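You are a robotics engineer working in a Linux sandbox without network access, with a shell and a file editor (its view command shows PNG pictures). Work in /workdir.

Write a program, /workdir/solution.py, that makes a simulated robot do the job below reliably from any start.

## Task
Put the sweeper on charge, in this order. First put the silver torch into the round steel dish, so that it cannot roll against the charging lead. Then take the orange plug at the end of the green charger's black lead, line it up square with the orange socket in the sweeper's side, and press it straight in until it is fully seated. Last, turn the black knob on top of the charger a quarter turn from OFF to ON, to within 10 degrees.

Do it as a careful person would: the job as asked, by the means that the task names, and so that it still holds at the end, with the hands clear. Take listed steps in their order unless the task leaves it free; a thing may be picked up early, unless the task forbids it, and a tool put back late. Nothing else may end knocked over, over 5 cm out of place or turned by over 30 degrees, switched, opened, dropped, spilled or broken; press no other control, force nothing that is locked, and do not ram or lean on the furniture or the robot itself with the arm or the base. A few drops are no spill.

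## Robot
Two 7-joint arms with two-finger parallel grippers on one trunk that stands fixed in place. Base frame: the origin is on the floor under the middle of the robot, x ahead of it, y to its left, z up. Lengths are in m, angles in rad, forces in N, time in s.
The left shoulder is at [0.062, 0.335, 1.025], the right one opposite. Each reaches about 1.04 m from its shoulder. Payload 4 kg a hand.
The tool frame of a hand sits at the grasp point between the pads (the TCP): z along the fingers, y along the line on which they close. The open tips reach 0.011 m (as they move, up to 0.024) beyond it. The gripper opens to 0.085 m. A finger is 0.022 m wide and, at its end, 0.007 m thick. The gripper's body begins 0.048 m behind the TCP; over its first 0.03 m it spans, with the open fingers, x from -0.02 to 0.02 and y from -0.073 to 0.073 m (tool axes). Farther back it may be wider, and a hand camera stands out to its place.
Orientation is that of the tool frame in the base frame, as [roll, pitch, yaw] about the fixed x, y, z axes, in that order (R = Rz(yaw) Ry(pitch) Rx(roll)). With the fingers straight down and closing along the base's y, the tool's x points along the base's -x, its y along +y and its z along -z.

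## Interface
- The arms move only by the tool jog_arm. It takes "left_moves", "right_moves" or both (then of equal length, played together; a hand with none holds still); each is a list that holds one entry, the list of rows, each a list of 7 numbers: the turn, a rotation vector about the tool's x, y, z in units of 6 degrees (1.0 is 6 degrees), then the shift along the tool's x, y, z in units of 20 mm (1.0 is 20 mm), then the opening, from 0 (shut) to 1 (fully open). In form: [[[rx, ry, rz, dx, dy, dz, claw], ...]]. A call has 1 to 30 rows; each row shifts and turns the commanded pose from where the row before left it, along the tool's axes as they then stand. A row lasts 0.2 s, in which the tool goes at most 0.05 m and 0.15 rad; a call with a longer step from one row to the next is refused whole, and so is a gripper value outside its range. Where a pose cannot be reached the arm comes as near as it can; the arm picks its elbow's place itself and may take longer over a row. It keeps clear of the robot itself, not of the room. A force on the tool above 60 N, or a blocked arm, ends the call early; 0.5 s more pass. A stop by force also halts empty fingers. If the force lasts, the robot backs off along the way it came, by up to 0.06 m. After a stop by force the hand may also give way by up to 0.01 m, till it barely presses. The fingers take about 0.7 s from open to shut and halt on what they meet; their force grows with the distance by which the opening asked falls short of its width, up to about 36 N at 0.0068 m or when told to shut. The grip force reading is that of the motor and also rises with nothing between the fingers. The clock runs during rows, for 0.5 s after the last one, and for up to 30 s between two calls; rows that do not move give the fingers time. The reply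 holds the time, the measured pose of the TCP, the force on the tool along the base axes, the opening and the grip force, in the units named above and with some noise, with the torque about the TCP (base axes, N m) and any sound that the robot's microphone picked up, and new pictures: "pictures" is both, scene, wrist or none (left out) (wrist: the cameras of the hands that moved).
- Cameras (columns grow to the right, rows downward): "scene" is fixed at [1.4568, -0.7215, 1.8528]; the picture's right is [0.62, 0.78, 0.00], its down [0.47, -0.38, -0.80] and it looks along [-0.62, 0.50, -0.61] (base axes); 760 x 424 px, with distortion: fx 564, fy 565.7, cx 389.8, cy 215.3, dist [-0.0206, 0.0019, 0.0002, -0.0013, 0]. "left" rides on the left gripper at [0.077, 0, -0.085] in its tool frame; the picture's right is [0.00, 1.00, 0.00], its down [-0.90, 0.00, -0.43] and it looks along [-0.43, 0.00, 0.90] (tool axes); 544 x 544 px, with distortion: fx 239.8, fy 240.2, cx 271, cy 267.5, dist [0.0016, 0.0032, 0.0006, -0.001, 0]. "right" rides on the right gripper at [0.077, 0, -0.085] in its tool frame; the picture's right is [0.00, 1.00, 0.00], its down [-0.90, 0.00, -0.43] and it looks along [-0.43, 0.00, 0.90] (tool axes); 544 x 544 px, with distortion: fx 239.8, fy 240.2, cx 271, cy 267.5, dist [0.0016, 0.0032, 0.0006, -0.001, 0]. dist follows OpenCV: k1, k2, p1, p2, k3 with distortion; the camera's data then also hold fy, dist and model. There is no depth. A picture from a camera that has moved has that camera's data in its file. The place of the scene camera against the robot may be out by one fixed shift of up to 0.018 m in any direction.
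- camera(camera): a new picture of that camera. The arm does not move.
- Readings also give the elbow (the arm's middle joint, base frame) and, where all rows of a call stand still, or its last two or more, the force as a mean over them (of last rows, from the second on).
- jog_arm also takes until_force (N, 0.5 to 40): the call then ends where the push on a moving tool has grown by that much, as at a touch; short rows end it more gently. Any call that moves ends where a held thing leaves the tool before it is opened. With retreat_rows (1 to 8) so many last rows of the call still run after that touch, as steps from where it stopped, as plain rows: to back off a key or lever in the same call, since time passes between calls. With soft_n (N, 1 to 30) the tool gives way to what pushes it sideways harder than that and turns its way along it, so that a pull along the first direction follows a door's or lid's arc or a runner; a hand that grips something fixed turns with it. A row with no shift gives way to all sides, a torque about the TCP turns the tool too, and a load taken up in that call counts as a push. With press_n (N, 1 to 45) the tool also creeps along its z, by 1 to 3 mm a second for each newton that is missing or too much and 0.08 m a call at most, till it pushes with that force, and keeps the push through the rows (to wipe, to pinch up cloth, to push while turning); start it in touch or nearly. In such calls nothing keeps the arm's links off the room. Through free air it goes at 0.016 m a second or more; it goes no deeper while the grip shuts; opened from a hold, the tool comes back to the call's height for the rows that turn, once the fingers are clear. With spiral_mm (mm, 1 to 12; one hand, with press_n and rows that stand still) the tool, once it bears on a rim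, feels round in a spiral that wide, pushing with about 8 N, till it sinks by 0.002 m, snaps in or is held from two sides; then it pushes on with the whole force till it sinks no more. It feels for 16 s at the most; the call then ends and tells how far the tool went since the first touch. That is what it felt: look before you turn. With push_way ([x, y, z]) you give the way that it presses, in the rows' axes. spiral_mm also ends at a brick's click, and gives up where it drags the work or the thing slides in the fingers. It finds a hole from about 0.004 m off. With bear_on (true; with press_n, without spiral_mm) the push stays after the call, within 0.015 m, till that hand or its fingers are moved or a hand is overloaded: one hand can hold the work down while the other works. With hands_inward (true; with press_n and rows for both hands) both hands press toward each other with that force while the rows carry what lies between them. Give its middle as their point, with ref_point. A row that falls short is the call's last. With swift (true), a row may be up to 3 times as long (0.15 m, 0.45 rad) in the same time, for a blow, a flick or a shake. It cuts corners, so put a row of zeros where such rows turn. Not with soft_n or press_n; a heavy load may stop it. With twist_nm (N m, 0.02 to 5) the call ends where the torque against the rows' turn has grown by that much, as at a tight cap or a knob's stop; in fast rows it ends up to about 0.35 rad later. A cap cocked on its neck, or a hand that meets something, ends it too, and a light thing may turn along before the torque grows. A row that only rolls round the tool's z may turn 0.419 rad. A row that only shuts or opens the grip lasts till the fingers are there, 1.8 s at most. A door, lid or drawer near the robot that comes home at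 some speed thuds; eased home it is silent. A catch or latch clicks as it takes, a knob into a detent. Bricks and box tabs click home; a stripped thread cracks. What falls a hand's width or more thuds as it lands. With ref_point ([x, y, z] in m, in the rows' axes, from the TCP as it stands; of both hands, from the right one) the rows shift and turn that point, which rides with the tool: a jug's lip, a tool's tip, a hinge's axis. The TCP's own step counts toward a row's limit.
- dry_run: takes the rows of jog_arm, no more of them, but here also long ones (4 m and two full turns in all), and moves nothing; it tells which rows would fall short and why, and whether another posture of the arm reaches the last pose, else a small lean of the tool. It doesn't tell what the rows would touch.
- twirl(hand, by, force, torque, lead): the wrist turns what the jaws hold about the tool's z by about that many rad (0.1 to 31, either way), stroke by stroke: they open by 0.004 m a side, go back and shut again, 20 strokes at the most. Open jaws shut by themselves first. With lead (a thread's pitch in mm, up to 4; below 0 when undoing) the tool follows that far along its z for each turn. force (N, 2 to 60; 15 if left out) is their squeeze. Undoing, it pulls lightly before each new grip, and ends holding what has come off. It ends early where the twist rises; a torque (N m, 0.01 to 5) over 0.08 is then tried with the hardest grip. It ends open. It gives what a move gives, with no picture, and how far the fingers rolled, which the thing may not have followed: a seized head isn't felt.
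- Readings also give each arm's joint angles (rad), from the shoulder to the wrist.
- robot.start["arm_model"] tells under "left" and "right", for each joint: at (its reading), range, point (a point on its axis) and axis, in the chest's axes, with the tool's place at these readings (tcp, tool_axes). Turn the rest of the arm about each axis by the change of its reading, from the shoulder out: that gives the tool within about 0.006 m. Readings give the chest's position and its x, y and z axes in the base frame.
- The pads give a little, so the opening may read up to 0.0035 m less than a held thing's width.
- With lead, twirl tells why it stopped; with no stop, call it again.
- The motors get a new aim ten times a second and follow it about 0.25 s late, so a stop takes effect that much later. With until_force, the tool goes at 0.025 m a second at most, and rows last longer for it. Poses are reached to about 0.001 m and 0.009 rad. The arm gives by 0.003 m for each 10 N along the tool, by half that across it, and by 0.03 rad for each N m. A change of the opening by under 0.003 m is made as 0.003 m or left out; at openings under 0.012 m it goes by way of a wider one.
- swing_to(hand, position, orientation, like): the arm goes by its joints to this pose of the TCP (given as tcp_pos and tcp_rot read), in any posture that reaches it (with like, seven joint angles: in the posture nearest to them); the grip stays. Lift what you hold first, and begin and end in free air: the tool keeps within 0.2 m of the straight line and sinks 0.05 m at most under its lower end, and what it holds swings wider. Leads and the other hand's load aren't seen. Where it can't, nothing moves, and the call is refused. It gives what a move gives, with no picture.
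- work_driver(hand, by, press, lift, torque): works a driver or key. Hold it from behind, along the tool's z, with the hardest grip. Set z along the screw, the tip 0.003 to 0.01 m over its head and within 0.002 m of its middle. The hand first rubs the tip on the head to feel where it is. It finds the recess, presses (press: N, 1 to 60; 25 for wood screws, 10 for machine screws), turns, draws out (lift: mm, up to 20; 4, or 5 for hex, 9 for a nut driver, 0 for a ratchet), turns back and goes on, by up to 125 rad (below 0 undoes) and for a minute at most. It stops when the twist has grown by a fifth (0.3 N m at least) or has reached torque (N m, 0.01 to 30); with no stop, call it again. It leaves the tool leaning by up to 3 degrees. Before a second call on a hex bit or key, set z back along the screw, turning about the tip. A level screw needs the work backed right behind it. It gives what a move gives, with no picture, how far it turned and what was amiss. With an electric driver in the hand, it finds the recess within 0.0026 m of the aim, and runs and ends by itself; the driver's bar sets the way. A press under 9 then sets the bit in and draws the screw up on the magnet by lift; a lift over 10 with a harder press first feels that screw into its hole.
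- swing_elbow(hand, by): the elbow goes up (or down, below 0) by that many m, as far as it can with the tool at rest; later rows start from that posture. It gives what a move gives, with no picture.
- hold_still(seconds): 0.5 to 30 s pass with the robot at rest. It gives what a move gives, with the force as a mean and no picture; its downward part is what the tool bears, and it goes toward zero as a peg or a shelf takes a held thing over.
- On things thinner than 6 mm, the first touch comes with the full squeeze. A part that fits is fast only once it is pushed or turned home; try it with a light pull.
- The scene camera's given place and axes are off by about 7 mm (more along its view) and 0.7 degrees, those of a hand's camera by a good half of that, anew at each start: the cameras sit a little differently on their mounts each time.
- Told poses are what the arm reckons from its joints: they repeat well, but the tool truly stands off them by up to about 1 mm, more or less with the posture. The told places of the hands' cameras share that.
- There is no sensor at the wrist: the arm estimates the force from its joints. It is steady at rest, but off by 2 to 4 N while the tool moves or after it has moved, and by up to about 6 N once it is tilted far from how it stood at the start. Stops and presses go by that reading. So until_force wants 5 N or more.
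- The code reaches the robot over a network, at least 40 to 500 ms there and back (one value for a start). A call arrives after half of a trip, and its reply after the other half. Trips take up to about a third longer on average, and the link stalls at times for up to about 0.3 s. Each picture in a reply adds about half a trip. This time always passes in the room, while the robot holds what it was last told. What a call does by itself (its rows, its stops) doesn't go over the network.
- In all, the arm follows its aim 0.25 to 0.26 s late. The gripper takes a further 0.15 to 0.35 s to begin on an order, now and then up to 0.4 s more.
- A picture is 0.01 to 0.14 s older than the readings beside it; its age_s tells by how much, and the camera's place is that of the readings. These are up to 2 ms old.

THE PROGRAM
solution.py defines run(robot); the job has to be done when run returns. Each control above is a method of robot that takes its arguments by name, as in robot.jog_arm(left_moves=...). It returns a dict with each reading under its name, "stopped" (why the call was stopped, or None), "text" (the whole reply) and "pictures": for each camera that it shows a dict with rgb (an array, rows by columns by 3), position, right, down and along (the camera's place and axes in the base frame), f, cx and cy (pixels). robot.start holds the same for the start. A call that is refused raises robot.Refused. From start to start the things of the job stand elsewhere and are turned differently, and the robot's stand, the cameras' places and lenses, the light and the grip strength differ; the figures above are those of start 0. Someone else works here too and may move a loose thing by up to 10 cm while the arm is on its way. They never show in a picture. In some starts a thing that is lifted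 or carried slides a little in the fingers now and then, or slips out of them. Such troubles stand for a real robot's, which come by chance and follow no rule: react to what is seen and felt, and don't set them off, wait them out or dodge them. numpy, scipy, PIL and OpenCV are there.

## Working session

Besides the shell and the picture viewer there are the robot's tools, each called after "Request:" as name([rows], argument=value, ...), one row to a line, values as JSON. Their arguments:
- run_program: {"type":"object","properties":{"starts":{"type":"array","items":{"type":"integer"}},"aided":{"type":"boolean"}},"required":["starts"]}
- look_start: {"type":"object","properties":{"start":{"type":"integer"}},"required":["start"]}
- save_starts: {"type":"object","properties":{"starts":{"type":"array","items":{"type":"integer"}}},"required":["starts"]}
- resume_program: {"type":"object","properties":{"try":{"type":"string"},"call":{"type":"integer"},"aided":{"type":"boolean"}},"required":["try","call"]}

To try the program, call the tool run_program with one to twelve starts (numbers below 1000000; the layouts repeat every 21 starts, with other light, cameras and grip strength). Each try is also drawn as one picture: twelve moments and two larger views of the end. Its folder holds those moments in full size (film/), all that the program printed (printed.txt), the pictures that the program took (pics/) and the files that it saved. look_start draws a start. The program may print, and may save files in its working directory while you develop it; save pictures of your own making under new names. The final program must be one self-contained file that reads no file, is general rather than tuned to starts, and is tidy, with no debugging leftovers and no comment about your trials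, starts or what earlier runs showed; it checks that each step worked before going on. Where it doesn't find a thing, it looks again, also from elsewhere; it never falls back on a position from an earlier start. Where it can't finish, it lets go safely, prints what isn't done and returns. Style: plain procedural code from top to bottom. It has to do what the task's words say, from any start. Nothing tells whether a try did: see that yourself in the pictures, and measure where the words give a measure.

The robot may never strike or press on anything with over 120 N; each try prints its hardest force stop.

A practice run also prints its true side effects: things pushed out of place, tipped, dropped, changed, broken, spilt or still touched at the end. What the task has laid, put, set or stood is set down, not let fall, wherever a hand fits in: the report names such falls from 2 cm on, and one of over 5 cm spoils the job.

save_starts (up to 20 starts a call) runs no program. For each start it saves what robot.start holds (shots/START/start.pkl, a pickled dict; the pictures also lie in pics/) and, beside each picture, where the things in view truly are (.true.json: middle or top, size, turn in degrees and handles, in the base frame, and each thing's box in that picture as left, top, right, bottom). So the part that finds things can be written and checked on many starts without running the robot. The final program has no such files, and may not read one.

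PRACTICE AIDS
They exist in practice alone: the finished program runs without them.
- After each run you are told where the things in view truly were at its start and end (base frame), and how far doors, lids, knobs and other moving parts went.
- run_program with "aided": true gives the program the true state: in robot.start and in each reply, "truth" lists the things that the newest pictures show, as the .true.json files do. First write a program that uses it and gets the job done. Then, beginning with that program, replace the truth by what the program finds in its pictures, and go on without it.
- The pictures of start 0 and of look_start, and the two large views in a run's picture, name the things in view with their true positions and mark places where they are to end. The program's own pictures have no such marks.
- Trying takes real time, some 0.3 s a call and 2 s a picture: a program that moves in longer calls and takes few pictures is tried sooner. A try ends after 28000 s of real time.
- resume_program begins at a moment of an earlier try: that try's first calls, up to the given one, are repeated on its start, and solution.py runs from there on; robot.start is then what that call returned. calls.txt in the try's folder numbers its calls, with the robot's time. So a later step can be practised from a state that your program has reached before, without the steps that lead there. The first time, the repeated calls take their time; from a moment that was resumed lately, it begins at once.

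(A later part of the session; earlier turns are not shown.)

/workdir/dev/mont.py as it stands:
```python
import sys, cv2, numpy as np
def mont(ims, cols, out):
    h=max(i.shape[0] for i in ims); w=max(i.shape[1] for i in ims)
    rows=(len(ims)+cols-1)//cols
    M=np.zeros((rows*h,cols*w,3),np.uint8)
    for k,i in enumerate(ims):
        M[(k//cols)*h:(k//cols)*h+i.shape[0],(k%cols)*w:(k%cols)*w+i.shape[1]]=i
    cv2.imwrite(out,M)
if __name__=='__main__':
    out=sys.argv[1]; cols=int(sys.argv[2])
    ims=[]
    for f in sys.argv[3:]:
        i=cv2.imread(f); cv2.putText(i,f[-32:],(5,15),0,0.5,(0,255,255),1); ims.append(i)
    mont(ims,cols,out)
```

View /workdir/dev/big7.png

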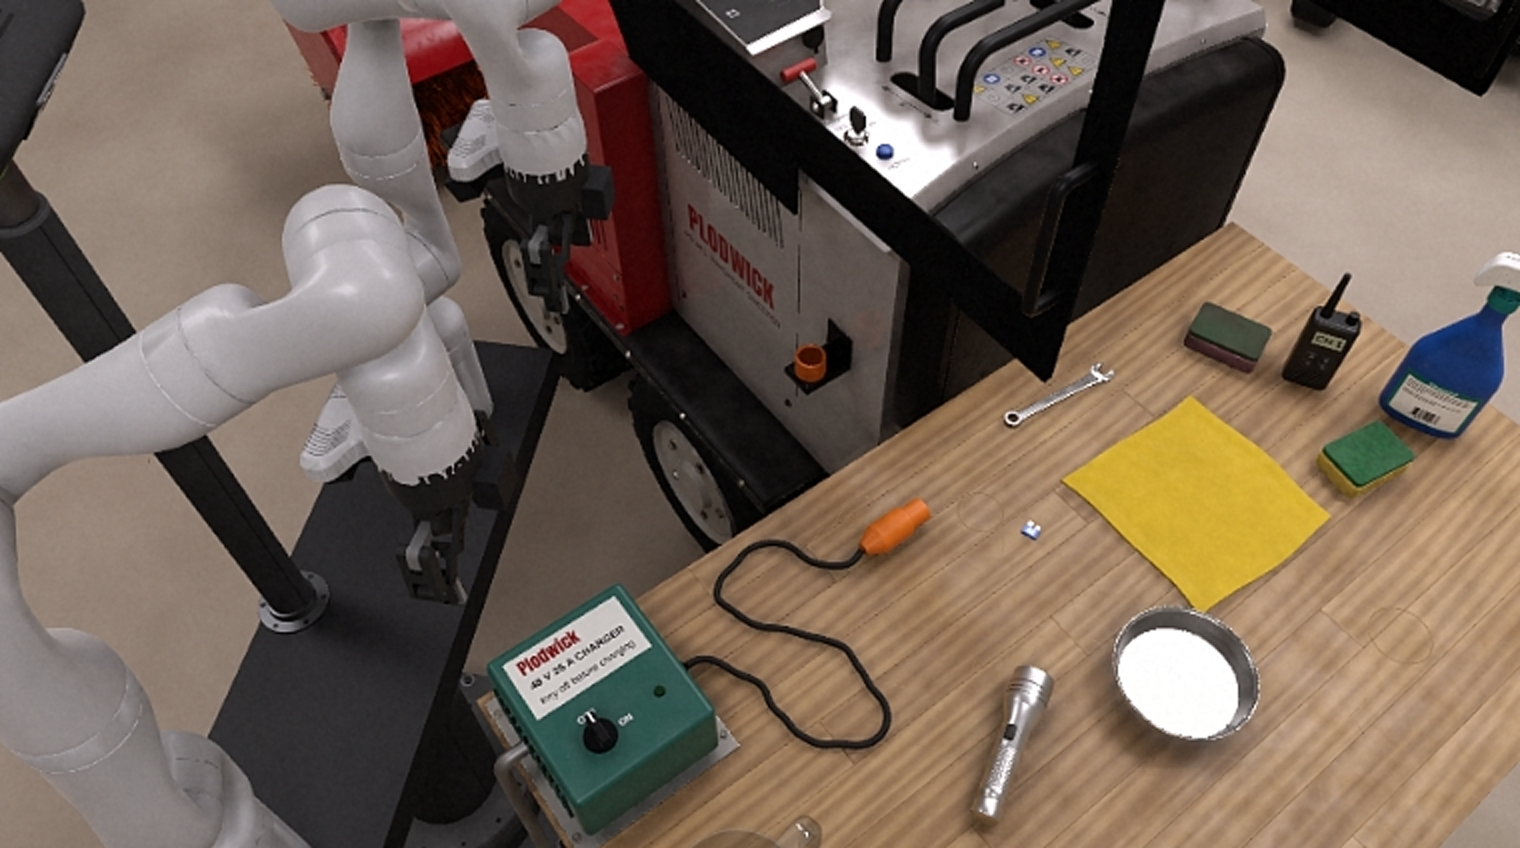

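View /workdir/dev/m1.png

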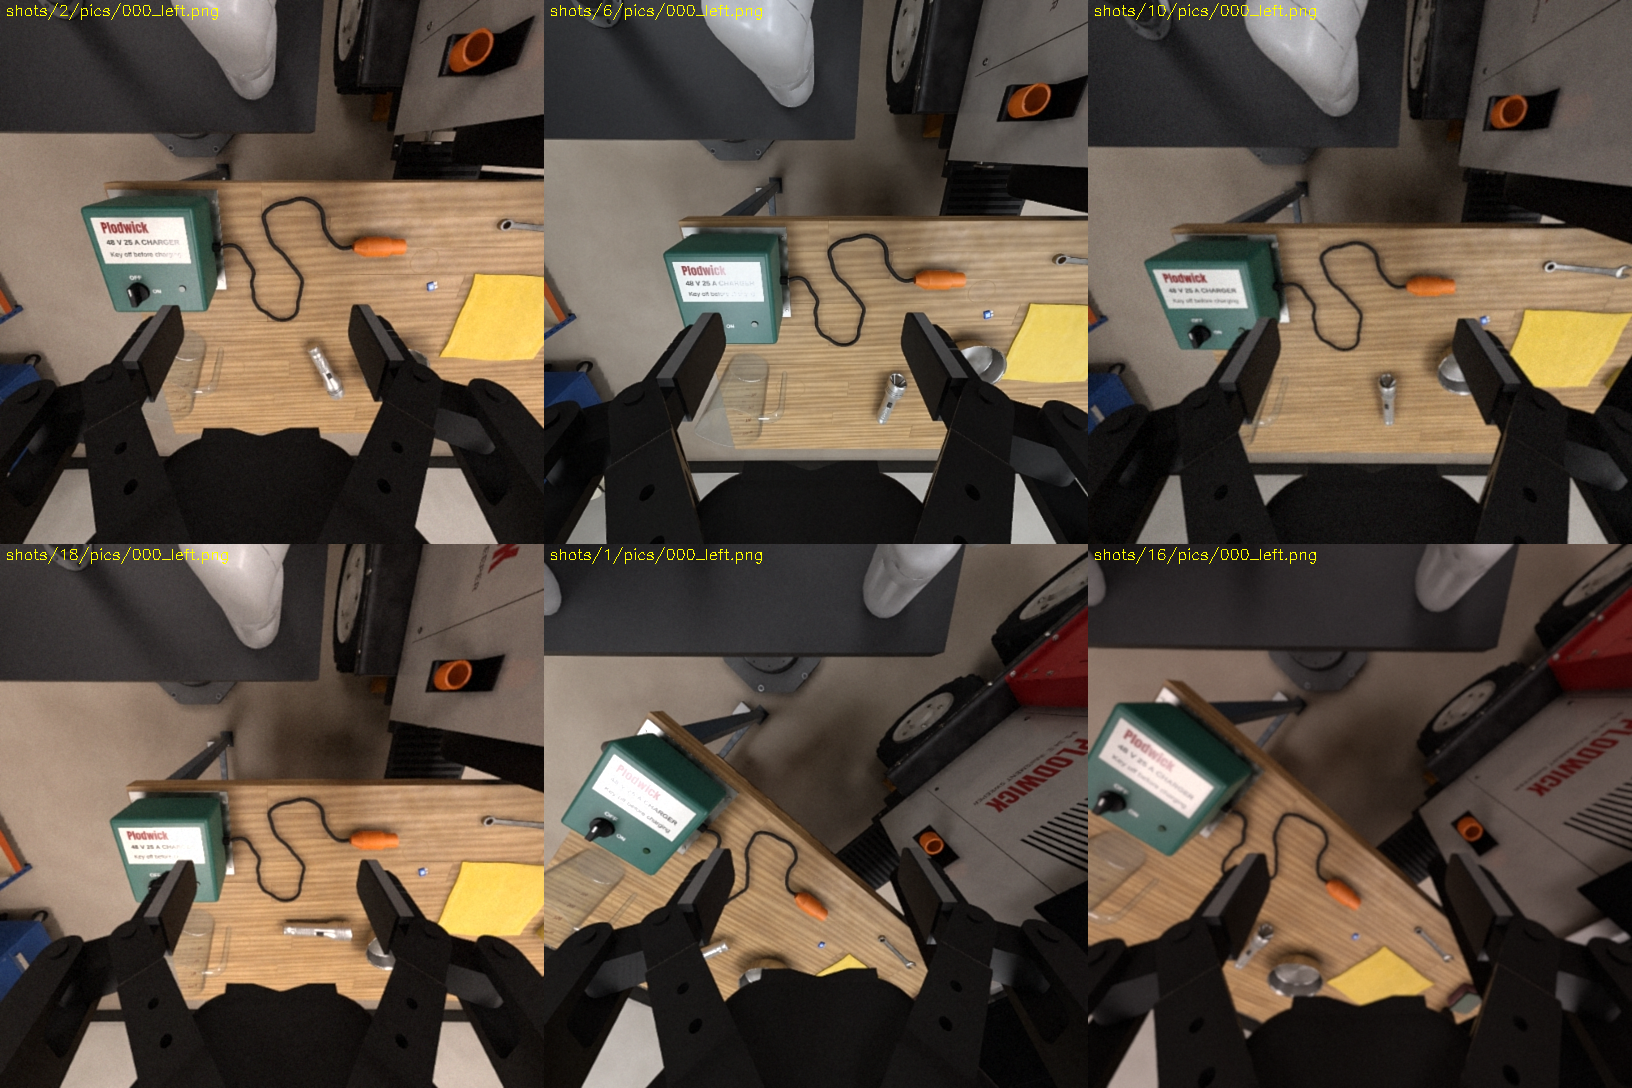

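```bash
cd /workdir; cat > dev/geo.py <<'E'
import json,pickle,numpy as np,cv2
def truth(s):
    T={}
    for c in ('scene','left','right'):
        for t in json.load(open(f'/workdir/shots/{s}/pics/000_{c}.true.json'))['things']: T.setdefault(t['name'],t)
    return T
def frame(s):
    t=truth(s%21)['orange charge socket']; th=np.radians(t['yaw'])
    R=np.array([[np.cos(th),-np.sin(th),0],[np.sin(th),np.cos(th),0],[0,0,1]])
    o=np.array(t['centre'])-0.013*R[:,1]; o[2]=0
    return R,o
def start(s): return pickle.load(open(f'/workdir/shots/{s}/start.pkl','rb'))
def ray(p,uv):
    K=np.array([[p['f'],0,p['cx']],[0,p['fy'],p['cy']],[0,0,1]])
    n=cv2.undistortPoints(np.array(uv,float).reshape(-1,1,2),K,np.array(p['dist'],float)).reshape(2)
    d=n[0]*np.array(p['right'])+n[1]*np.array(p['down'])+np.array(p['along']); return np.array(p['position']),d/np.linalg.norm(d)
def proj(p,X):
    K=np.array([[p['f'],0,p['cx']],[0,p['fy'],p['cy']],[0,0,1]])
    C=(np.atleast_2d(X)-np.array(p['position']))@np.array([p['right'],p['down'],p['along']]).T
    return cv2.projectPoints(C,np.zeros(3),np.zeros(3),K,np.array(p['dist'],float))[0].reshape(-1,2)
def wray(s,c,uv):
    R,o=frame(s); a,d=ray(start(s)['pictures'][c],uv); return R.T@(a-o),R.T@d
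def tri(rays):
    A=sum(np.eye(3)-np.outer(d,d) for a,d in rays); b=sum((np.eye(3)-np.outer(d,d))@a for a,d in rays)
    x=np.linalg.solve(A,b); return x.round(3),[round(float(np.linalg.norm(np.cross(x-a,d))),3) for a,d in rays]
def onplane(r,ax,val):
    a,d=r; return (a+d*(val-a[ax])/d[ax]).round(3)
E
cd dev; python3 - <<'E'
from geo import *
print('door corner',tri([wray(s,'scene',uv) for s,uv in [(7,(525,191)),(3,(541,176)),(4,(526,177)),(17,(538,213)),(10,(604,172)),(11,(580,170)),(15,(549,244)),(19,(511,252))]]))
x,_=tri([wray(s,'scene',uv) for s,uv in [(7,(525,191)),(3,(541,176)),(4,(526,177)),(17,(538,213)),(10,(604,172)),(11,(580,170)),(15,(549,244)),(19,(511,252))]])
for uv in [(797,172),(797,212),(630,62),(1150,30),(1030,315),(1062,180),(900,262)]:
    print(uv,onplane(wray(7,'scene',np.array(uv)/2),1,x[1]),onplane(wray(7,'scene',np.array(uv)/2),1,0.052))
for uv in [(478,700),(1230,225),(1030,530),(1010,418),(1105,372),(1065,480),(1195,398),(1330,515),(1200,610),(738,745),(690,662)]:
    print('table',uv,onplane(wray(7,'scene',np.array(uv)/2),2,0.9))
for uv in [(488,665),(617,588),(718,712),(582,808),(600,738),(660,690)]:
    print('charger',uv,onplane(wray(7,'scene',np.array(uv)/2),2,1.0))
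print('jug',tri([wray(s,'scene',uv) for s,uv in [(3,(328,778-424)),(10,(1165-760,790-424)),(6,(1118-760,1158-848)),(9,(262,745-424)),(17,(308,1196-848)),(0,(277,313))]]))
for s in range(21):
    R,o=frame(s); T=truth(s)
    print(s,round(np.degrees(np.arctan2(R[1,0],R[0,0]))),'robot',(R.T@-o)[:2].round(3),[ (R.T@(np.array(T[n]['centre'])-o))[:2].round(3).tolist() for n in ['torch','steel parts dish','orange charge plug','charger switch']], (T['torch']['yaw']-T['orange charge socket']['yaw']))
E
```

```text
door corner (array([0.35 , 0.018, 1.149]), [0.02, 0.01, 0.012, 0.011, 0.026, 0.009, 0.017, 0.006])
(797, 172) [-0.092  0.018  1.091] [-0.137  0.052  1.043]
(797, 212) [-0.091  0.018  1.027] [-0.136  0.052  0.975]
(630, 62) [-0.497  0.018  1.016] [-0.563  0.052  0.964]
(1150, 30) [0.336 0.018 1.523] [0.314 0.052 1.497]
(1030, 315) [0.296 0.018 1.177] [0.272 0.052 1.133]
(1062, 180) [0.293 0.018 1.349] [0.268 0.052 1.314]
(900, 262) [0.104 0.018 1.096] [0.07  0.052 1.048]
table (478, 700) [ 0.195 -0.608  0.9  ]
table (1230, 225) [0.183 0.586 0.9  ]
table (1030, 530) [0.384 0.002 0.9  ]
table (1010, 418) [0.251 0.094 0.9  ]
table (1105, 372) [0.269 0.244 0.9  ]
table (1065, 480) [0.358 0.084 0.9  ]
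table (1195, 398) [0.366 0.305 0.9  ]
table (1330, 515) [0.577 0.301 0.9  ]
table (1200, 610) [0.57  0.082 0.9  ]
table (738, 745) [ 0.395 -0.416  0.9  ]
table (690, 662) [ 0.29  -0.405  0.9  ]
charger (488, 665) [ 0.22  -0.586  1.   ]
charger (617, 588) [ 0.221 -0.441  1.   ]
charger (718, 712) [ 0.39  -0.433  1.   ]
charger (582, 808) [ 0.393 -0.582  1.   ]
charger (600, 738) [ 0.347 -0.536  1.   ]
charger (660, 690) [ 0.34  -0.465  1.   ]
jug (array([ 0.562, -0.505,  0.935]), [0.015, 0.02, 0.025, 0.005, 0.023, 0.01])
0 -45 robot [-0.165 -0.675] [[0.585, -0.149], [0.518, 0.012], [0.296, -0.11], [0.339, -0.52]] -11.0
1 -45 robot [-0.065 -0.725] [[0.619, -0.189], [0.574, -0.008], [0.295, -0.111], [0.339, -0.52]] -17.0
2 0 robot [-0.065 -0.675] [[0.61, -0.178], [0.597, -0.02], [0.295, -0.11], [0.339, -0.52]] 26.0
3 -45 robot [-0.115 -0.675] [[0.634, -0.171], [0.535, -0.015], [0.295, -0.111], [0.339, -0.52]] 40.0
4 -45 robot [-0.115 -0.675] [[0.565, -0.179], [0.631, -0.01], [0.295, -0.111], [0.339, -0.52]] 167.0
5 -45 robot [-0.115 -0.675] [[0.554, -0.205], [0.57, -0.017], [0.295, -0.111], [0.339, -0.52]] 90.0
6 0 robot [-0.115 -0.725] [[0.648, -0.159], [0.516, 0.002], [0.295, -0.11], [0.339, -0.52]] 172.0
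7 -45 robot [-0.115 -0.675] [[0.564, -0.182], [0.622, 0.012], [0.295, -0.111], [0.339, -0.52]] 118.0
8 -45 robot [-0.115 -0.725] [[0.598, -0.164], [0.511, -0.004], [0.296, -0.111], [0.339, -0.52]] 181.0
9 -45 robot [-0.115 -0.725] [[0.555, -0.205], [0.508, -0.0], [0.296, -0.111], [0.339, -0.52]] 90.0
10 0 robot [-0.115 -0.625] [[0.636, -0.175], [0.501, 0.002], [0.295, -0.11], [0.339, -0.52]] -176.0
11 -45 robot [-0.115 -0.675] [[0.586, -0.187], [0.57, -0.001], [0.295, -0.111], [0.339, -0.52]] 66.0
12 -45 robot [-0.115 -0.675] [[0.598, -0.166], [0.535, -0.015], [0.295, -0.111], [0.339, -0.52]] 207.0
13 -45 robot [-0.165 -0.626] [[0.581, -0.148], [0.515, -0.003], [0.295, -0.111], [0.339, -0.52]] 9.0
14 -45 robot [-0.115 -0.675] [[0.618, -0.137], [0.535, -0.015], [0.295, -0.111], [0.339, -0.52]] 183.0
15 -45 robot [-0.115 -0.675] [[0.643, -0.203], [0.564, -0.023], [0.295, -0.111], [0.339, -0.52]] 94.0
16 -45 robot [-0.064 -0.675] [[0.594, -0.147], [0.588, -0.001], [0.296, -0.111], [0.34, -0.519]] 189.0
17 -45 robot [-0.115 -0.675] [[0.571, -0.132], [0.525, 0.012], [0.295, -0.111], [0.339, -0.52]] 8.0
18 0 robot [-0.165 -0.675] [[0.555, -0.205], [0.602, -0.007], [0.295, -0.11], [0.339, -0.52]] 90.0
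19 -45 robot [-0.115 -0.675] [[0.631, -0.168], [0.603, 0.011], [0.295, -0.111], [0.339, -0.52]] -26.0
20 -45 robot [-0.115 -0.675] [[0.617, -0.187], [0.583, -0.005], [0.295, -0.111], [0.339, -0.52]] 38.0
```

```bash
cd /workdir; cat > dev/lib0.py <<'E'
import numpy as np, cv2, pickle
from scipy.spatial.transform import Rotation as Rot
np.set_printoptions(precision=4,suppress=True,linewidth=150)
UP=np.array([0,0,1.])
def unit(v): v=np.asarray(v,float); return v/np.linalg.norm(v)
def pose(st,h): return np.array(st[h+'_tcp_pos']),Rot.from_euler('xyz',st[h+'_tcp_rot']).as_matrix()
def axes(z,x):
    z=unit(z); x=unit(np.asarray(x,float)-z*np.dot(x,z)); return np.column_stack([x,np.cross(z,x),z])
def rodr(a,t):
    K=np.array([[0,-a[2],a[1]],[a[2],0,-a[0]],[-a[1],a[0],0]]); return np.eye(3)+np.sin(t)*K+(1-np.cos(t))*K@K
def fk(m,q):
    R=np.eye(3); t=np.array([0,0,1.0248]); P=[];A=[]
    for i in range(7):
        a=unit(m['axis'][i]); p=np.array(m['point'][i])
        P.append(R@p+t);A.append(R@a)
        Ri=rodr(a,q[i]-m['at'][i]); t=t+R@(p-Ri@p); R=R@Ri
    return R@np.array(m['tcp'])+t,R@np.array(m['tool_axes']).T,np.array(P),np.array(A)
def ik(m,p,R,q0,n=80):
    q=np.array(q0,float); lo,hi=np.array(m['range']).T
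    for _ in range(n):
        t,Rq,P,A=fk(m,q)
        e=np.r_[p-t,0.3*Rot.from_matrix(R@Rq.T).as_rotvec()]
        if np.linalg.norm(e)<2e-4: break
        J=np.vstack([np.cross(A,t-P).T,0.3*A.T])
        d=J.T@np.linalg.solve(J@J.T+1e-3*np.eye(6),e); d*=min(1,0.3/np.abs(d).max())
        q=np.clip(q+d,lo+.03,hi-.03)
    return q,np.linalg.norm(e)
def rows_for(p0,R0,p1,R1,claw,step=0.04,turn=0.13):
    rv=Rot.from_matrix(R0.T@R1).as_rotvec()
    n=int(max(1,np.ceil(np.linalg.norm(p1-p0)/step),np.ceil(np.linalg.norm(rv)/turn)))
    rows=[]
    for k in range(n):
        Rk=R0@Rot.from_rotvec(rv*k/n).as_matrix()
        rows.append([*(rv/n/np.radians(6)),*(Rk.T@(p1-p0)/n/0.02),claw])
    return [[float(x) for x in r] for r in rows]
def world(truth):
    t=[x for x in truth if x['name']=='orange charge socket'][0]; th=np.radians(t['yaw'])
    R=rodr(UP,th); o=np.array(t['centre'])-0.013*R[:,1]; o[2]=0
    return R,o
def view(target,look,dist,xhint,ang=10):
    look=unit(look); x=unit(np.asarray(xhint,float)-look*np.dot(xhint,look)); a=np.radians(ang)
    R=axes(look*np.cos(a)+x*np.sin(a),x)
    return np.asarray(target)-look*dist-R@np.array([0.077,0,-0.085]),R
E
cat > dev/ex1.py <<'E'
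def run(robot):
    S={'st':robot.start}
    tr=robot.start['truth']
    if isinstance(tr,dict): print(tr.keys()); tr=tr.get('things',tr)
    print(tr[:2])
    W,o=world(tr); M=robot.start['arm_model']
    def w(*p): return W@np.array(p)+o
    def d(*p): return W@np.array(p,float)
    def go(h,p,R,claw=1,**k):
        p0,R0=pose(S['st'],h); rows=rows_for(p0,R0,p,R,claw)
        for i in range(0,len(rows),30):
            S['st']=robot.jog_arm(**{h+'_moves':[rows[i:i+30]]},**k)
        p1,R1=pose(S['st'],h); q=S['st'][h+'_joint angles']
        print('go',h,len(rows),'err',p1-p,Rot.from_matrix(R1@R.T).magnitude().round(4),'q',q,'fkerr',fk(M[h],q)[0]-p1,S['st']['stopped'],'t',S['st']['time'])
    def swing(h,p,R,seed=None):
        q,e=ik(M[h],p,R,seed if seed is not None else S['st'][h+'_joint angles'])
        S['st']=robot.swing_to(hand=h,position=p.tolist(),orientation=Rot.from_matrix(R).as_euler('xyz').tolist(),like=q.tolist())
        print('swing',q,e,S['st']['text'])
    def pic(h): r=robot.camera(camera=h); return r
    h='left'
    p,R=view(w(0.295,-0.11,0.918),d(0,0.5,-0.87),0.17,d(0,1,0))
    q=np.array(S['st'][h+'_joint angles']); q[6]-=3.0
    swing(h,p+UP*0.1,R,q); print(pic(h).keys())
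    go(h,p,R); pic(h)
    p,R=view(w(0.295,-0.11,0.918),d(0.6,0.3,-0.75),0.16,d(1,0.5,0))
    print(ik(M[h],p,R,S['st'][h+'_joint angles']))
    print(robot.dry_run(left_moves=[rows_for(*pose(S['st'],h),p,R,1)])['text'])
    go(h,p,R); pic(h)
    p,R=view(w(0,0,0.89),d(0.2,0.7,-0.7),0.2,UP)
    go(h,p+d(0.1,-0.05,0.03),R); pic(h)
    go(h,p,R); pic(h)
    p,R=view(w(0,0,0.89),d(0,0.42,-0.9),0.15,UP,-15)
    print(ik(M[h],p,R,S['st'][h+'_joint angles']),W.T@(p-o))
    go(h,p,R); pic(h); pic('scene')
    h='right'
    p,R=view(w(0.339,-0.52,1.02),d(0,0,-1),0.17,d(-1,-1,0))
    go(h,p,R); pic(h)
    p,R=view(w(0.58,-0.1,0.92),d(0.25,0.5,-0.85),0.3,d(-1,-1,0))
    print(ik(M[h],p,R,S['st'][h+'_joint angles']),W.T@(p-o))
    go(h,p,R); pic(h); pic('scene')
E
cat dev/lib0.py dev/ex1.py > solution.py
```

```text
(no output)
```

Request:
run_program(starts=[0], aided=true)

```text
start 0: the program crashed; ended at 14 s after 3 calls; force stops 0; side effects: none; picture: runs/003_start0/film.png
truly, at the start (base frame, m): torch middle [0.902, -0.158, 0.922], turned -56.0 degrees; steel parts dish middle [0.969, 0.003, 0.921], turned -49.0 degrees; orange charge plug middle [0.725, 0.074, 0.918], turned -45.0 degrees; orange charge socket middle [0.603, 0.37, 0.859], turned -45.0 degrees; charger switch middle [0.466, -0.247, 1.01], turned to 0.0 degrees (shut 0.0, open 90.0); sweeper key middle [0.629, 0.474, 1.165], turned -45.0 degrees; blue horn button middle [0.666, 0.444, 1.155], slid to -0.0 (shut 0.0, open 0.004)
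truly, at the end (base frame, m): torch middle [0.902, -0.158, 0.922], turned -56.0 degrees; steel parts dish middle [0.969, 0.003, 0.921], turned -49.0 degrees; orange charge plug middle [0.725, 0.074, 0.918], turned -45.0 degrees; orange charge socket middle [0.603, 0.37, 0.859], turned -45.0 degrees; charger switch middle [0.466, -0.247, 1.01], turned to 0.0 degrees (shut 0.0, open 90.0); charger cord middle [0.628, -0.076, 0.905]; spare blue fuse middle [0.887, 0.105, 0.902], turned -25.0 degrees; measuring jug middle [0.629, -0.375, 0.972], turned 55.0 degrees; spanner middle [0.919, 0.311, 0.904], turned 40.0 degrees
truly, parts that move: charger switch turns from 0 (shut) to 90 (open) degrees: 0 at the start, 0 to 0 on the way, 0 at the end; blue horn button slides from 0 (shut) to 4 (open) mm: -0 at the start, -0 to -0 on the way, -0 at the end
[{'name': 'torch', 'centre': [0.902, -0.158, 0.922], 'size': [0.167, 0.044, 0.044], 'yaw': -56.0, 'tilt': 0, 'foot_top_z': [0.9, 0.944], 'handles': [[0.888, -0.139, 0.918]]}, {'name': 'steel parts dish', 'centre': [0.969, 0.003, 0.921], 'size': [0.15, 0.146, 0.042], 'yaw': -49.0, 'tilt': 0, 'foot_top_z': [0.9, 0.942]}]
swing [ 0.8007  0.9252  0.0708  0.6108  0.6393  1.5822 -1.5283] 5.315663979409562e-05 time: 12.5
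left_tcp_pos: [0.6616, 0.011, 1.0507]
left_tcp_rot: [-3.136, -0.696, 0.778]
left_wrist_force: [-0.9, -2.9, -2.6]
left_moment: [0.53, -0.29, 0.24]
left_width: 0.0851
left_grip_force: 0.1
left_joint angles: [0.801, 0.927, 0.07, 0.607, 0.639, 1.585, -1.522]
left_elbow: [0.2979, 0.0919, 1.277]
right_tcp_pos: [0.3313, -0.1776, 1.2457]
right_tcp_rot: [3.141, -0.002, -3.142]
right_wrist_force: [-1.3, -0.8, -0.2]
right_moment: [-0.04, -0.06, 0.09]
right_width: 0.0851
right_grip_force: 0.0
right_joint angles: [0.515, 0.04, 0.009, 1.173, 0.0, 1.93, 2.635]
right_elbow: [0.0771, -0.326, 1.4451]
chest position: [-0.0, 0.0, 1.0247]
chest axes: [[1.0, 0.0, 0.0], [0.0, 1.0, 0.0], [0.0, 0.0, 1.0]]
dict_keys(['stopped', 'text', 'taken', 'truth', 'pictures'])
Traceback (most recent call last):
  File "solution.py", line 67, in run
    go(h,p,R); pic(h)
    ~~^^^^^^^
  File "solution.py", line 57, in go
    print('go',h,len(rows),'err',p1-p,Rot.from_matrix(R1@R.T).magnitude().round(4),'q',q,'fkerr',fk(M[h],q)[0]-p1,S['st']['stopped'],'t',S['st']['time'])
                                      ^^^^^^^^^^^^^^^^^^^^^^^^^^^^^^^^^^^^^^^^^
AttributeError: 'float' object has no attribute 'round'
```

```bash
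cd /workdir; sed -i 's/Rot.from_matrix(R1@R.T).magnitude().round(4)/round(Rot.from_matrix(R1@R.T).magnitude(),4)/; s/print(.swing.,q,e,S\[.st.\]\[.text.\])/print("swing",q,e)/' dev/ex1.py; cat dev/lib0.py dev/ex1.py > solution.py; ls runs/003_start0 runs/003_start0/pics; cat runs/003_start0/calls.txt
```

```text
runs/003_start0:
calls.txt
film
film.png
pics
printed.txt
solution.py

runs/003_start0/pics:
000_left.json
000_left.png
000_right.json
000_right.png
000_scene.json
000_scene.png
003_left.json
003_left.png
1 12.5 s swing_to
2 12.6 s camera
3 13.9 s jog_arm
```

Request:
run_program(starts=[0], aided=true)

```text
start 0: the program ran to its end; ended at 29 s after 19 calls; force stops 0; side effects: none; picture: runs/004_start0/film.png
truly, at the start (base frame, m): torch middle [0.902, -0.158, 0.922], turned -56.0 degrees; steel parts dish middle [0.969, 0.003, 0.921], turned -49.0 degrees; orange charge plug middle [0.725, 0.074, 0.918], turned -45.0 degrees; orange charge socket middle [0.603, 0.37, 0.859], turned -45.0 degrees; charger switch middle [0.466, -0.247, 1.01], turned to 0.0 degrees (shut 0.0, open 90.0); sweeper key middle [0.629, 0.474, 1.165], turned -45.0 degrees; blue horn button middle [0.666, 0.444, 1.155], slid to -0.0 (shut 0.0, open 0.004)
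truly, at the end (base frame, m): torch middle [0.902, -0.158, 0.922], turned -56.0 degrees; steel parts dish middle [0.969, 0.003, 0.921], turned -49.0 degrees; orange charge plug middle [0.725, 0.074, 0.918], turned -45.0 degrees; orange charge socket middle [0.603, 0.37, 0.859], turned -45.0 degrees; charger switch middle [0.466, -0.247, 1.01], turned to 0.0 degrees (shut 0.0, open 90.0); measuring jug middle [0.629, -0.375, 0.972], turned 55.0 degrees; charger cord middle [0.628, -0.076, 0.905]; blue horn button middle [0.666, 0.444, 1.155], slid to -0.0 (shut 0.0, open 0.004); sweeper key middle [0.629, 0.474, 1.165], turned -45.0 degrees; red parking brake lever middle [0.557, 0.553, 1.167], turned to -0.0 degrees (shut 0.0, open 100.0); spare blue fuse middle [0.887, 0.105, 0.902], turned -25.0 degrees; spanner middle [0.919, 0.311, 0.904], turned 40.0 degrees; outlet flap middle [0.56, 0.618, 1.185], turned to -0.0 degrees (shut 0.0, open 85.0); left drive lever middle [0.725, 0.595, 1.131], turned to 0.1 degrees (shut 0.0, open 12.0)
truly, parts that move: charger switch turns from 0 (shut) to 90 (open) degrees: 0 at the start, 0 to 0 on the way, 0 at the end; blue horn button slides from 0 (shut) to 4 (open) mm: -0 at the start, -0 to -0 on the way, -0 at the end; red parking brake lever turns from 0 (shut) to 100 (open) degrees: -0 at the start, -0 to -0 on the way, -0 at the end; outlet flap turns from 0 (shut) to 85 (open) degrees: -0 at the start, -0 to -0 on the way, -0 at the end; left drive lever turns from 0 (shut) to 12 (open) degrees: 0.1 at the start, 0.1 to 0.1 on the way, 0.1 at the end
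[{'name': 'torch', 'centre': [0.902, -0.158, 0.922], 'size': [0.167, 0.044, 0.044], 'yaw': -56.0, 'tilt': 0, 'foot_top_z': [0.9, 0.944], 'handles': [[0.888, -0.139, 0.918]]}, {'name': 'steel parts dish', 'centre': [0.969, 0.003, 0.921], 'size': [0.15, 0.146, 0.042], 'yaw': -49.0, 'tilt': 0, 'foot_top_z': [0.9, 0.942]}]
swing [ 0.8007  0.9252  0.0708  0.6108  0.6393  1.5822 -1.5283] 5.315663979409562e-05
dict_keys(['stopped', 'text', 'taken', 'truth', 'pictures'])
go left 3 err [ 0.0008  0.0004 -0.0001] 0.0112 q [0.808, 0.963, 0.068, 0.859, 0.667, 1.36, -1.717] fkerr [-0.      0.0001  0.0002] None t 13.9
(array([ 0.0617,  0.6073, -0.4805,  2.0348,  2.4968,  0.4707, -2.4247]), np.float64(0.0001621263428628618))
every row is in reach
go left 9 err [-0.0007 -0.0003  0.0001] 0.0082 q [0.206, 0.567, -0.271, 2.042, 2.684, 0.403, -2.681] fkerr [-0.0002 -0.0001  0.0001] None t 17.6
go left 7 err [ 0.0004  0.0004 -0.0001] 0.006 q [0.782, 0.499, -0.038, 2.142, 1.478, 0.96, -2.531] fkerr [-0.0004 -0.0002 -0.0001] None t 19.8
go left 3 err [-0.0008  0.0001 -0.0005] 0.004 q [0.632, 0.476, 0.01, 2.463, 1.871, 0.897, -2.909] fkerr [-0.0004  0.0001  0.0002] None t 21.2
(array([ 0.0513,  0.4078, -0.2403,  1.7809,  0.3163,  0.9003, -1.2437]), np.float64(2.8889951637157287e-05)) [-0.     -0.1245  0.9288]
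go left 7 err [ 0.0005 -0.0001  0.001 ] 0.0055 q [-0.044, 0.424, -0.38, 1.777, 0.396, 0.922, -1.319] fkerr [-0.0005  0.     -0.0003] None t 23.8
go right 7 err [ 0.0006 -0.0015  0.0005] 0.005 q [0.208, 0.532, 0.105, 1.004, -0.072, 1.784, 3.019] fkerr [-0.0004  0.0003  0.0003] None t 26.2
(array([ 0.1096,  1.1438,  0.5134,  0.0649, -0.6719,  1.6709,  2.8154]), np.float64(0.1508363432649093)) [ 0.5716 -0.1675  1.1207]
go right 10 err [-0.166  -0.0394 -0.0124] 0.2702 q [0.154, 0.99, 0.099, 0.052, -0.194, 1.962, 2.934] fkerr [ 0.0001  0.0004 -0.0005] None t 28.5
```

```bash
cd /workdir; ls runs/004_start0/pics/*.png | tr '\n' ' '; python3 dev/mont.py dev/m1.png 3 $(ls runs/004_start0/pics/*_left.png | tail -n +3) $(ls runs/004_start0/pics/*_right.png | tail -n +2 | head -1)
```

```text
runs/004_start0/pics/000_left.png runs/004_start0/pics/000_right.png runs/004_start0/pics/000_scene.png runs/004_start0/pics/003_left.png runs/004_start0/pics/005_left.png runs/004_start0/pics/009_left.png runs/004_start0/pics/011_left.png runs/004_start0/pics/013_left.png runs/004_start0/pics/016_left.png runs/004_start0/pics/017_scene.png runs/004_start0/pics/019_right.png runs/004_start0/pics/021_right.png runs/004_start0/pics/022_scene.png 
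```

View /workdir/dev/m1.png

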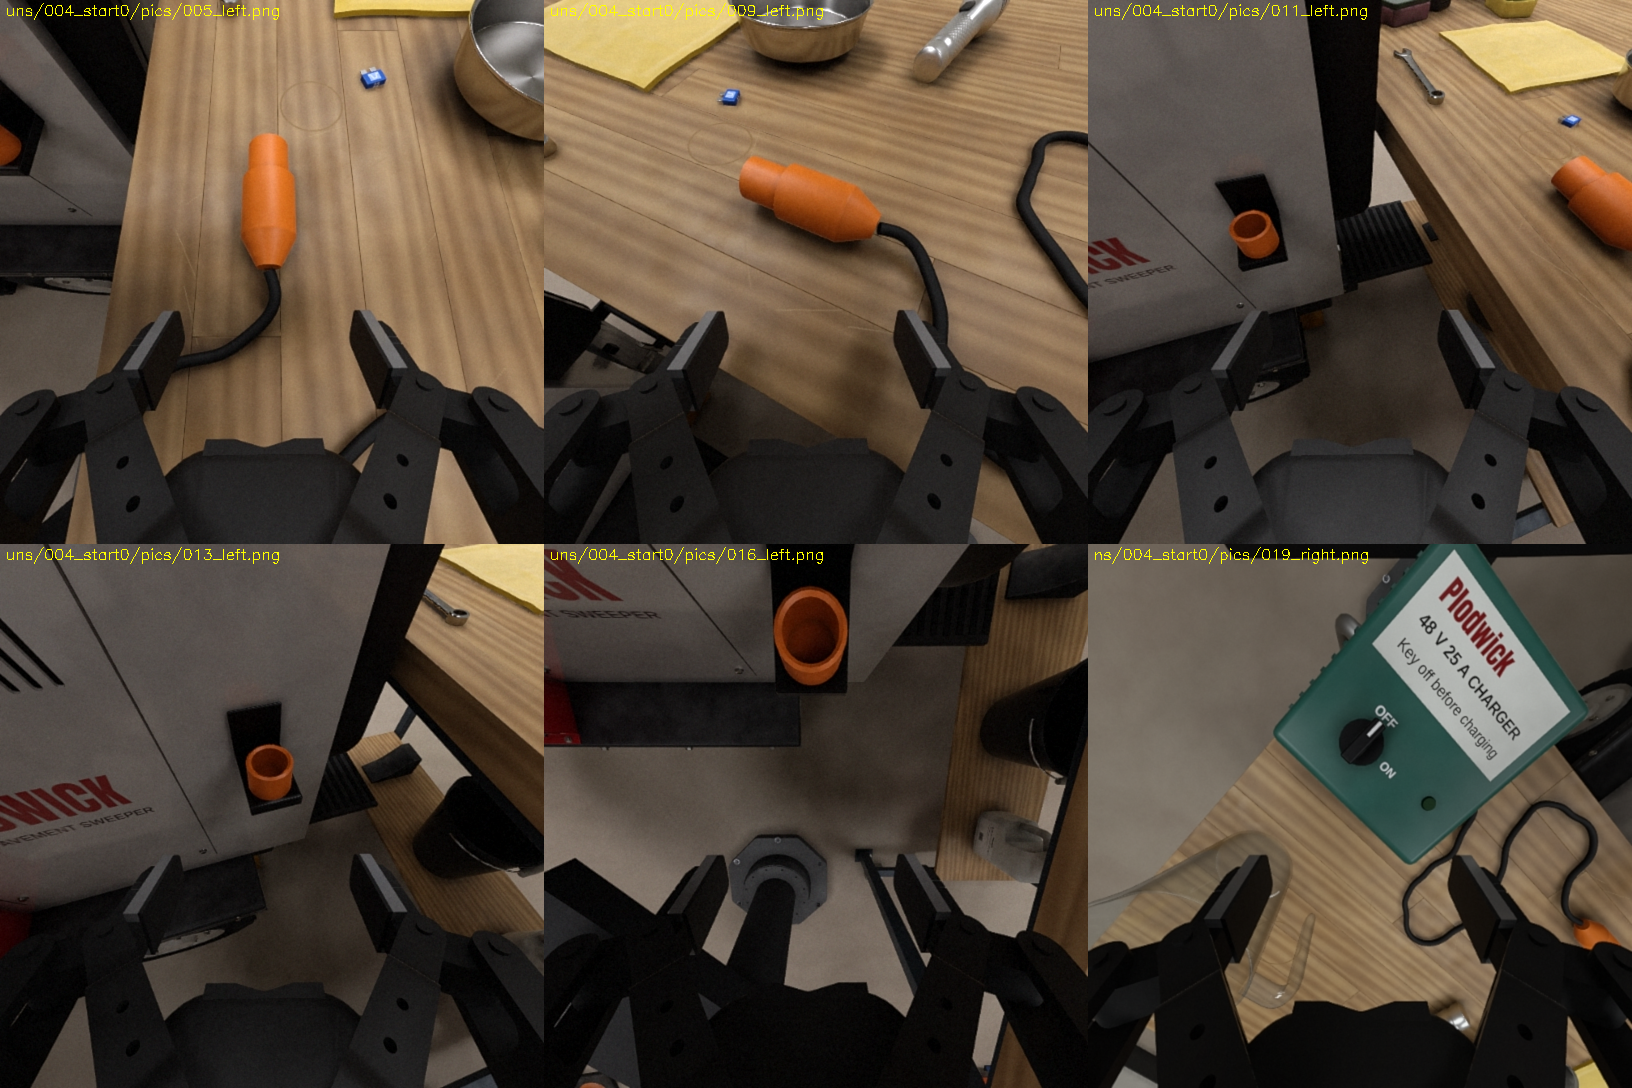

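```bash
cd /workdir; cat >> dev/geo.py <<'E'
def load(f):
    p=json.load(open(f.replace('.png','.json'))); p['rgb']=cv2.imread(f)[:,:,::-1].copy()
    for k in ('position','right','down','along','dist'): p[k]=np.array(p[k],float)
    return p
def ortho(p,c,ex,ey,half,res):
    g=np.arange(-half,half,res)+res/2
    X=np.asarray(c)+g[None,:,None]*np.asarray(ex)+g[:,None,None]*np.asarray(ey)
    uv=proj(p,X.reshape(-1,3)).reshape(len(g),len(g),2).astype(np.float32)
    im=cv2.remap(p['rgb'],uv[...,0],uv[...,1],cv2.INTER_CUBIC)[:,:,::-1].copy()
    return im
def grid(im,res,step=0.01):
    n=im.shape[0]; o=im.copy()
    for k in range(-20,21):
        x=int(round(n/2+k*step/res))
        if 0<=x<n: cv2.line(o,(x,0),(x,n),(255,255,0) if k else (0,0,255),1); cv2.line(o,(0,x),(n,x),(255,255,0) if k else (0,0,255),1)
    return cv2.addWeighted(o,0.3,im,0.7,0)
E
cd dev; python3 - <<'E'
from geo import *
from mont import mont
W,o=frame(0); d='/workdir/runs/004_start0/pics/'
w=lambda *p: W@np.array(p)+o
ims=[]
p=load(d+'005_left.png'); ims.append(grid(ortho(p,w(0.296,-0.11,0.9185),W[:,0],-W[:,1],0.055,0.0002),0.0002))
p=load(d+'016_left.png'); ims.append(grid(ortho(p,w(0,0,0.89),W[:,0],-W[:,1],0.055,0.0002),0.0002))
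p=load(d+'013_left.png'); ims.append(grid(ortho(p,w(0,0,0.89),W[:,0],-W[:,1],0.055,0.0002),0.0002))
p=load(d+'019_right.png'); ims.append(grid(ortho(p,w(0.339,-0.52,1.02),W[:,1],W[:,0],0.055,0.0002),0.0002))
p=load(d+'021_right.png'); ims.append(p['rgb'][:,:,::-1])
p=load(d+'017_scene.png'); ims.append(p['rgb'][:,200:750,::-1])
mont(ims,3,'m1.png')
def pr(f,uv):
    a,dd=ray(load(d+f),uv); return W.T@(a-o),W.T@dd
print(tri([pr('011_left.png',(1251-1088,221)),pr('013_left.png',(269,761-544)),pr('016_left.png',(811-544,628-544))]))
E
```

```text
(array([-0.001,  0.002,  0.869]), [0.003, 0.001, 0.001])
```

View /workdir/dev/m1.png

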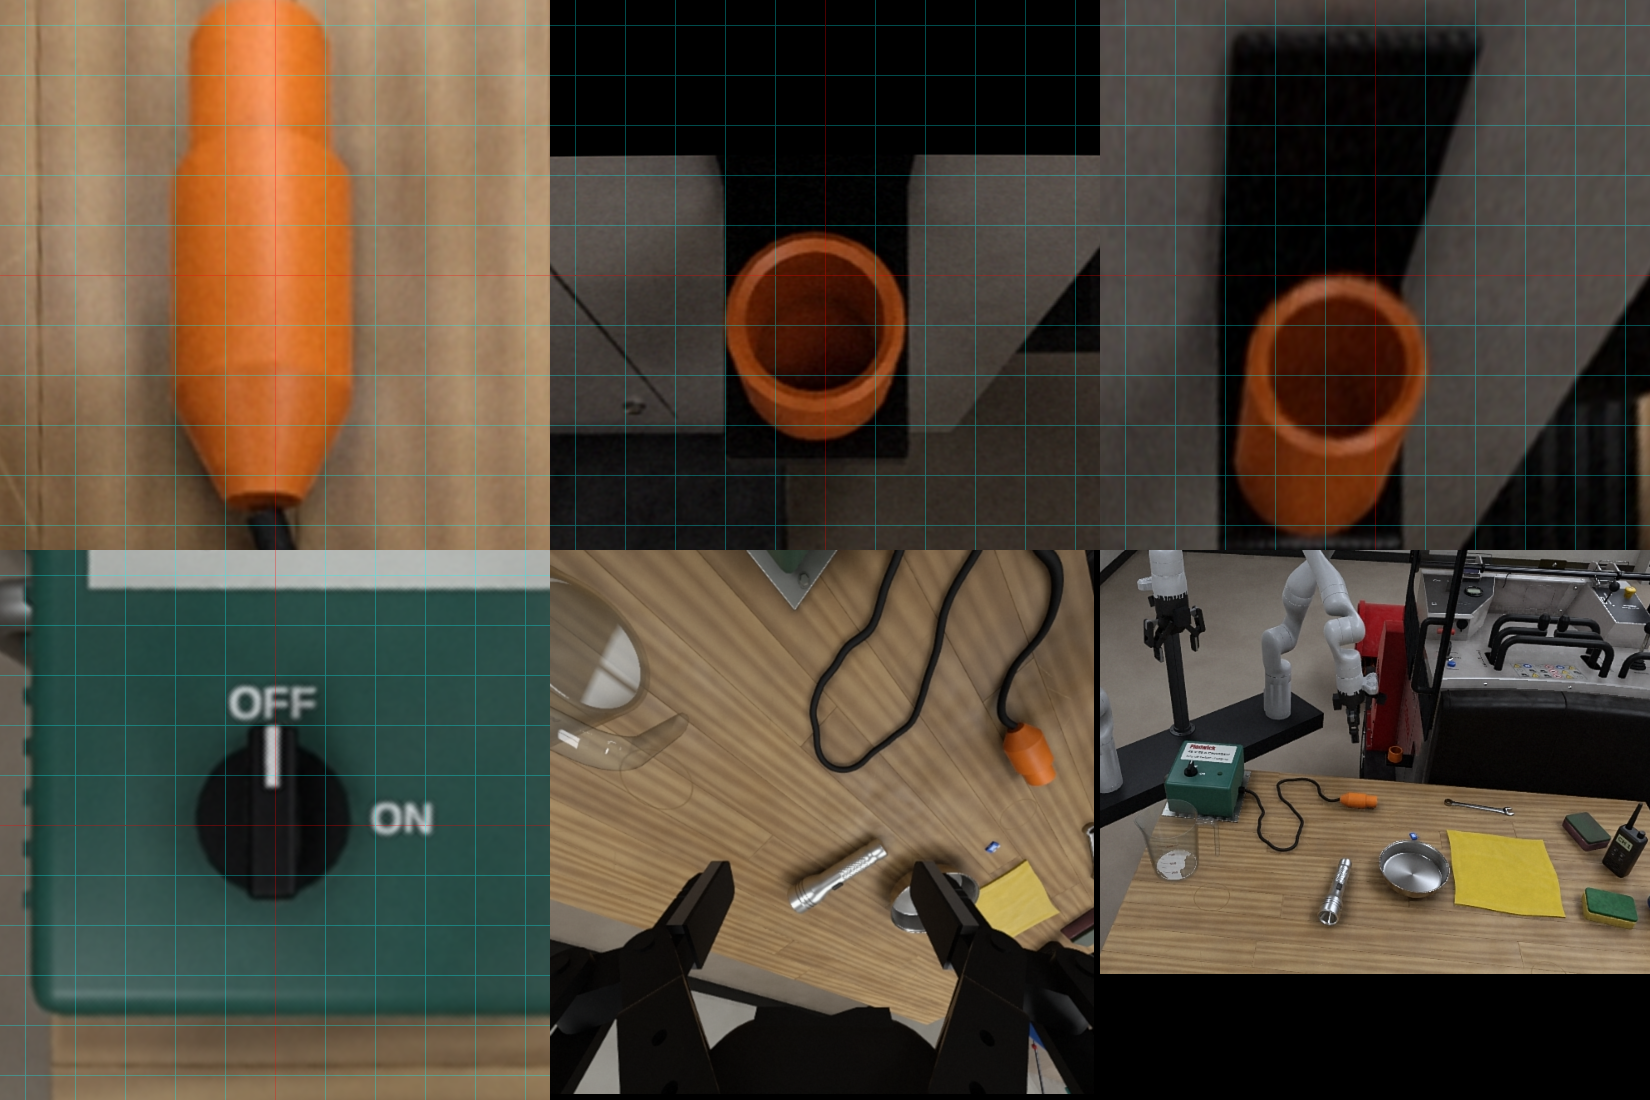

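```bash
cd /workdir; cat > dev/exh.py <<'E'
S={}
def setup(robot):
    global W,o,M,rb
    rb=robot; S['st']=robot.start
    W,o=world(robot.start['truth']); M=robot.start['arm_model']
def w(*p): return W@np.array(p)+o
def d(*p): return W@np.array(p,float)
def go(h,p,R,claw=1,**k):
    p0,R0=pose(S['st'],h); rows=rows_for(p0,R0,p,R,claw)
    for i in range(0,len(rows),30):
        S['st']=rb.jog_arm(**{h+'_moves':[rows[i:i+30]]},**k)
    p1,R1=pose(S['st'],h); q=S['st'][h+'_joint angles']
    print('go',h,len(rows),'err',p1-p,round(Rot.from_matrix(R1@R.T).magnitude(),4),'q',q,S['st']['stopped'],'t',S['st']['time'],'F',S['st'][h+'_wrist_force'],'w',S['st'][h+'_width'])
def swing(h,p,R,seed=None):
    rng=np.random.default_rng(0); q0=np.array(S['st'][h+'_joint angles']); c=[]
    for k in range(12):
        s=np.array(seed if seed is not None else q0); 
        if k: s[4:]=rng.uniform(-2.5,2.5,3)
        q,e=ik(M[h],p,R,s)
        if e<1e-3: c.append((np.abs(q-q0).sum()+3*abs(q[2])+3*(q[5]<0),k,q))
    q=min(c)[2]
    S['st']=rb.swing_to(hand=h,position=p.tolist(),orientation=Rot.from_matrix(R).as_euler('xyz').tolist(),like=q.tolist())
    print('swing',q,S['st']['stopped'],'t',S['st']['time'])
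def pic(h): return rb.camera(camera=h)
E
cat > dev/ex2.py <<'E'
def run(robot):
    setup(robot)
    T={t['name']:t for t in robot.start['truth']}
    h='left'
    go('right',np.array([0.33,-0.3,1.15]),pose(S['st'],'right')[1])
    p,R=view([0.3,-0.3,1.27],[0.1,-1,-0.1],0.27,UP); swing(h,p,R); pic(h)
    go('right',np.array([0.33,-0.3,1.15]),pose(S['st'],'right')[1],0.4); pic(h)
    go('right',np.array([0.33,-0.3,1.15]),rodr(UP,np.pi/2)@pose(S['st'],'right')[1],0.4); pic(h)
    go('right',np.array([0.33,-0.3,1.15]),pose(S['st'],'right')[1],1); pic(h)
    t=np.array(T['torch']['centre']); c=np.array(T['steel parts dish']['centre'])
    p,R=view(t,d(0.3,0,-1),0.22,d(1,0,0)); swing(h,p+UP*0.05,R); go(h,p,R); pic(h)
    p,R=view(c,d(0.4,0.15,-1),0.22,d(1,0,0)); go(h,p,R); pic(h)
    p,R=view(c,d(0.4,0.9,-0.45),0.22,UP); go(h,p+UP*0.05,R); go(h,p,R); pic(h)
    p,R=view(w(0.3,0,1.2),d(0.3,1,-0.3),0.33,UP); go(h,p,R); pic(h)
    p,R=view(w(0.3,0,1.2),d(-0.4,1,-0.3),0.3,UP); go(h,p,R); pic(h)
    p,R=view(w(0.56,-0.5,1.0),d(0.2,-1,-0.5),0.3,UP); swing(h,p+UP*0.05,R); pic(h)
E
cat dev/lib0.py dev/exh.py dev/ex2.py > solution.py
```

```text
(no output)
```

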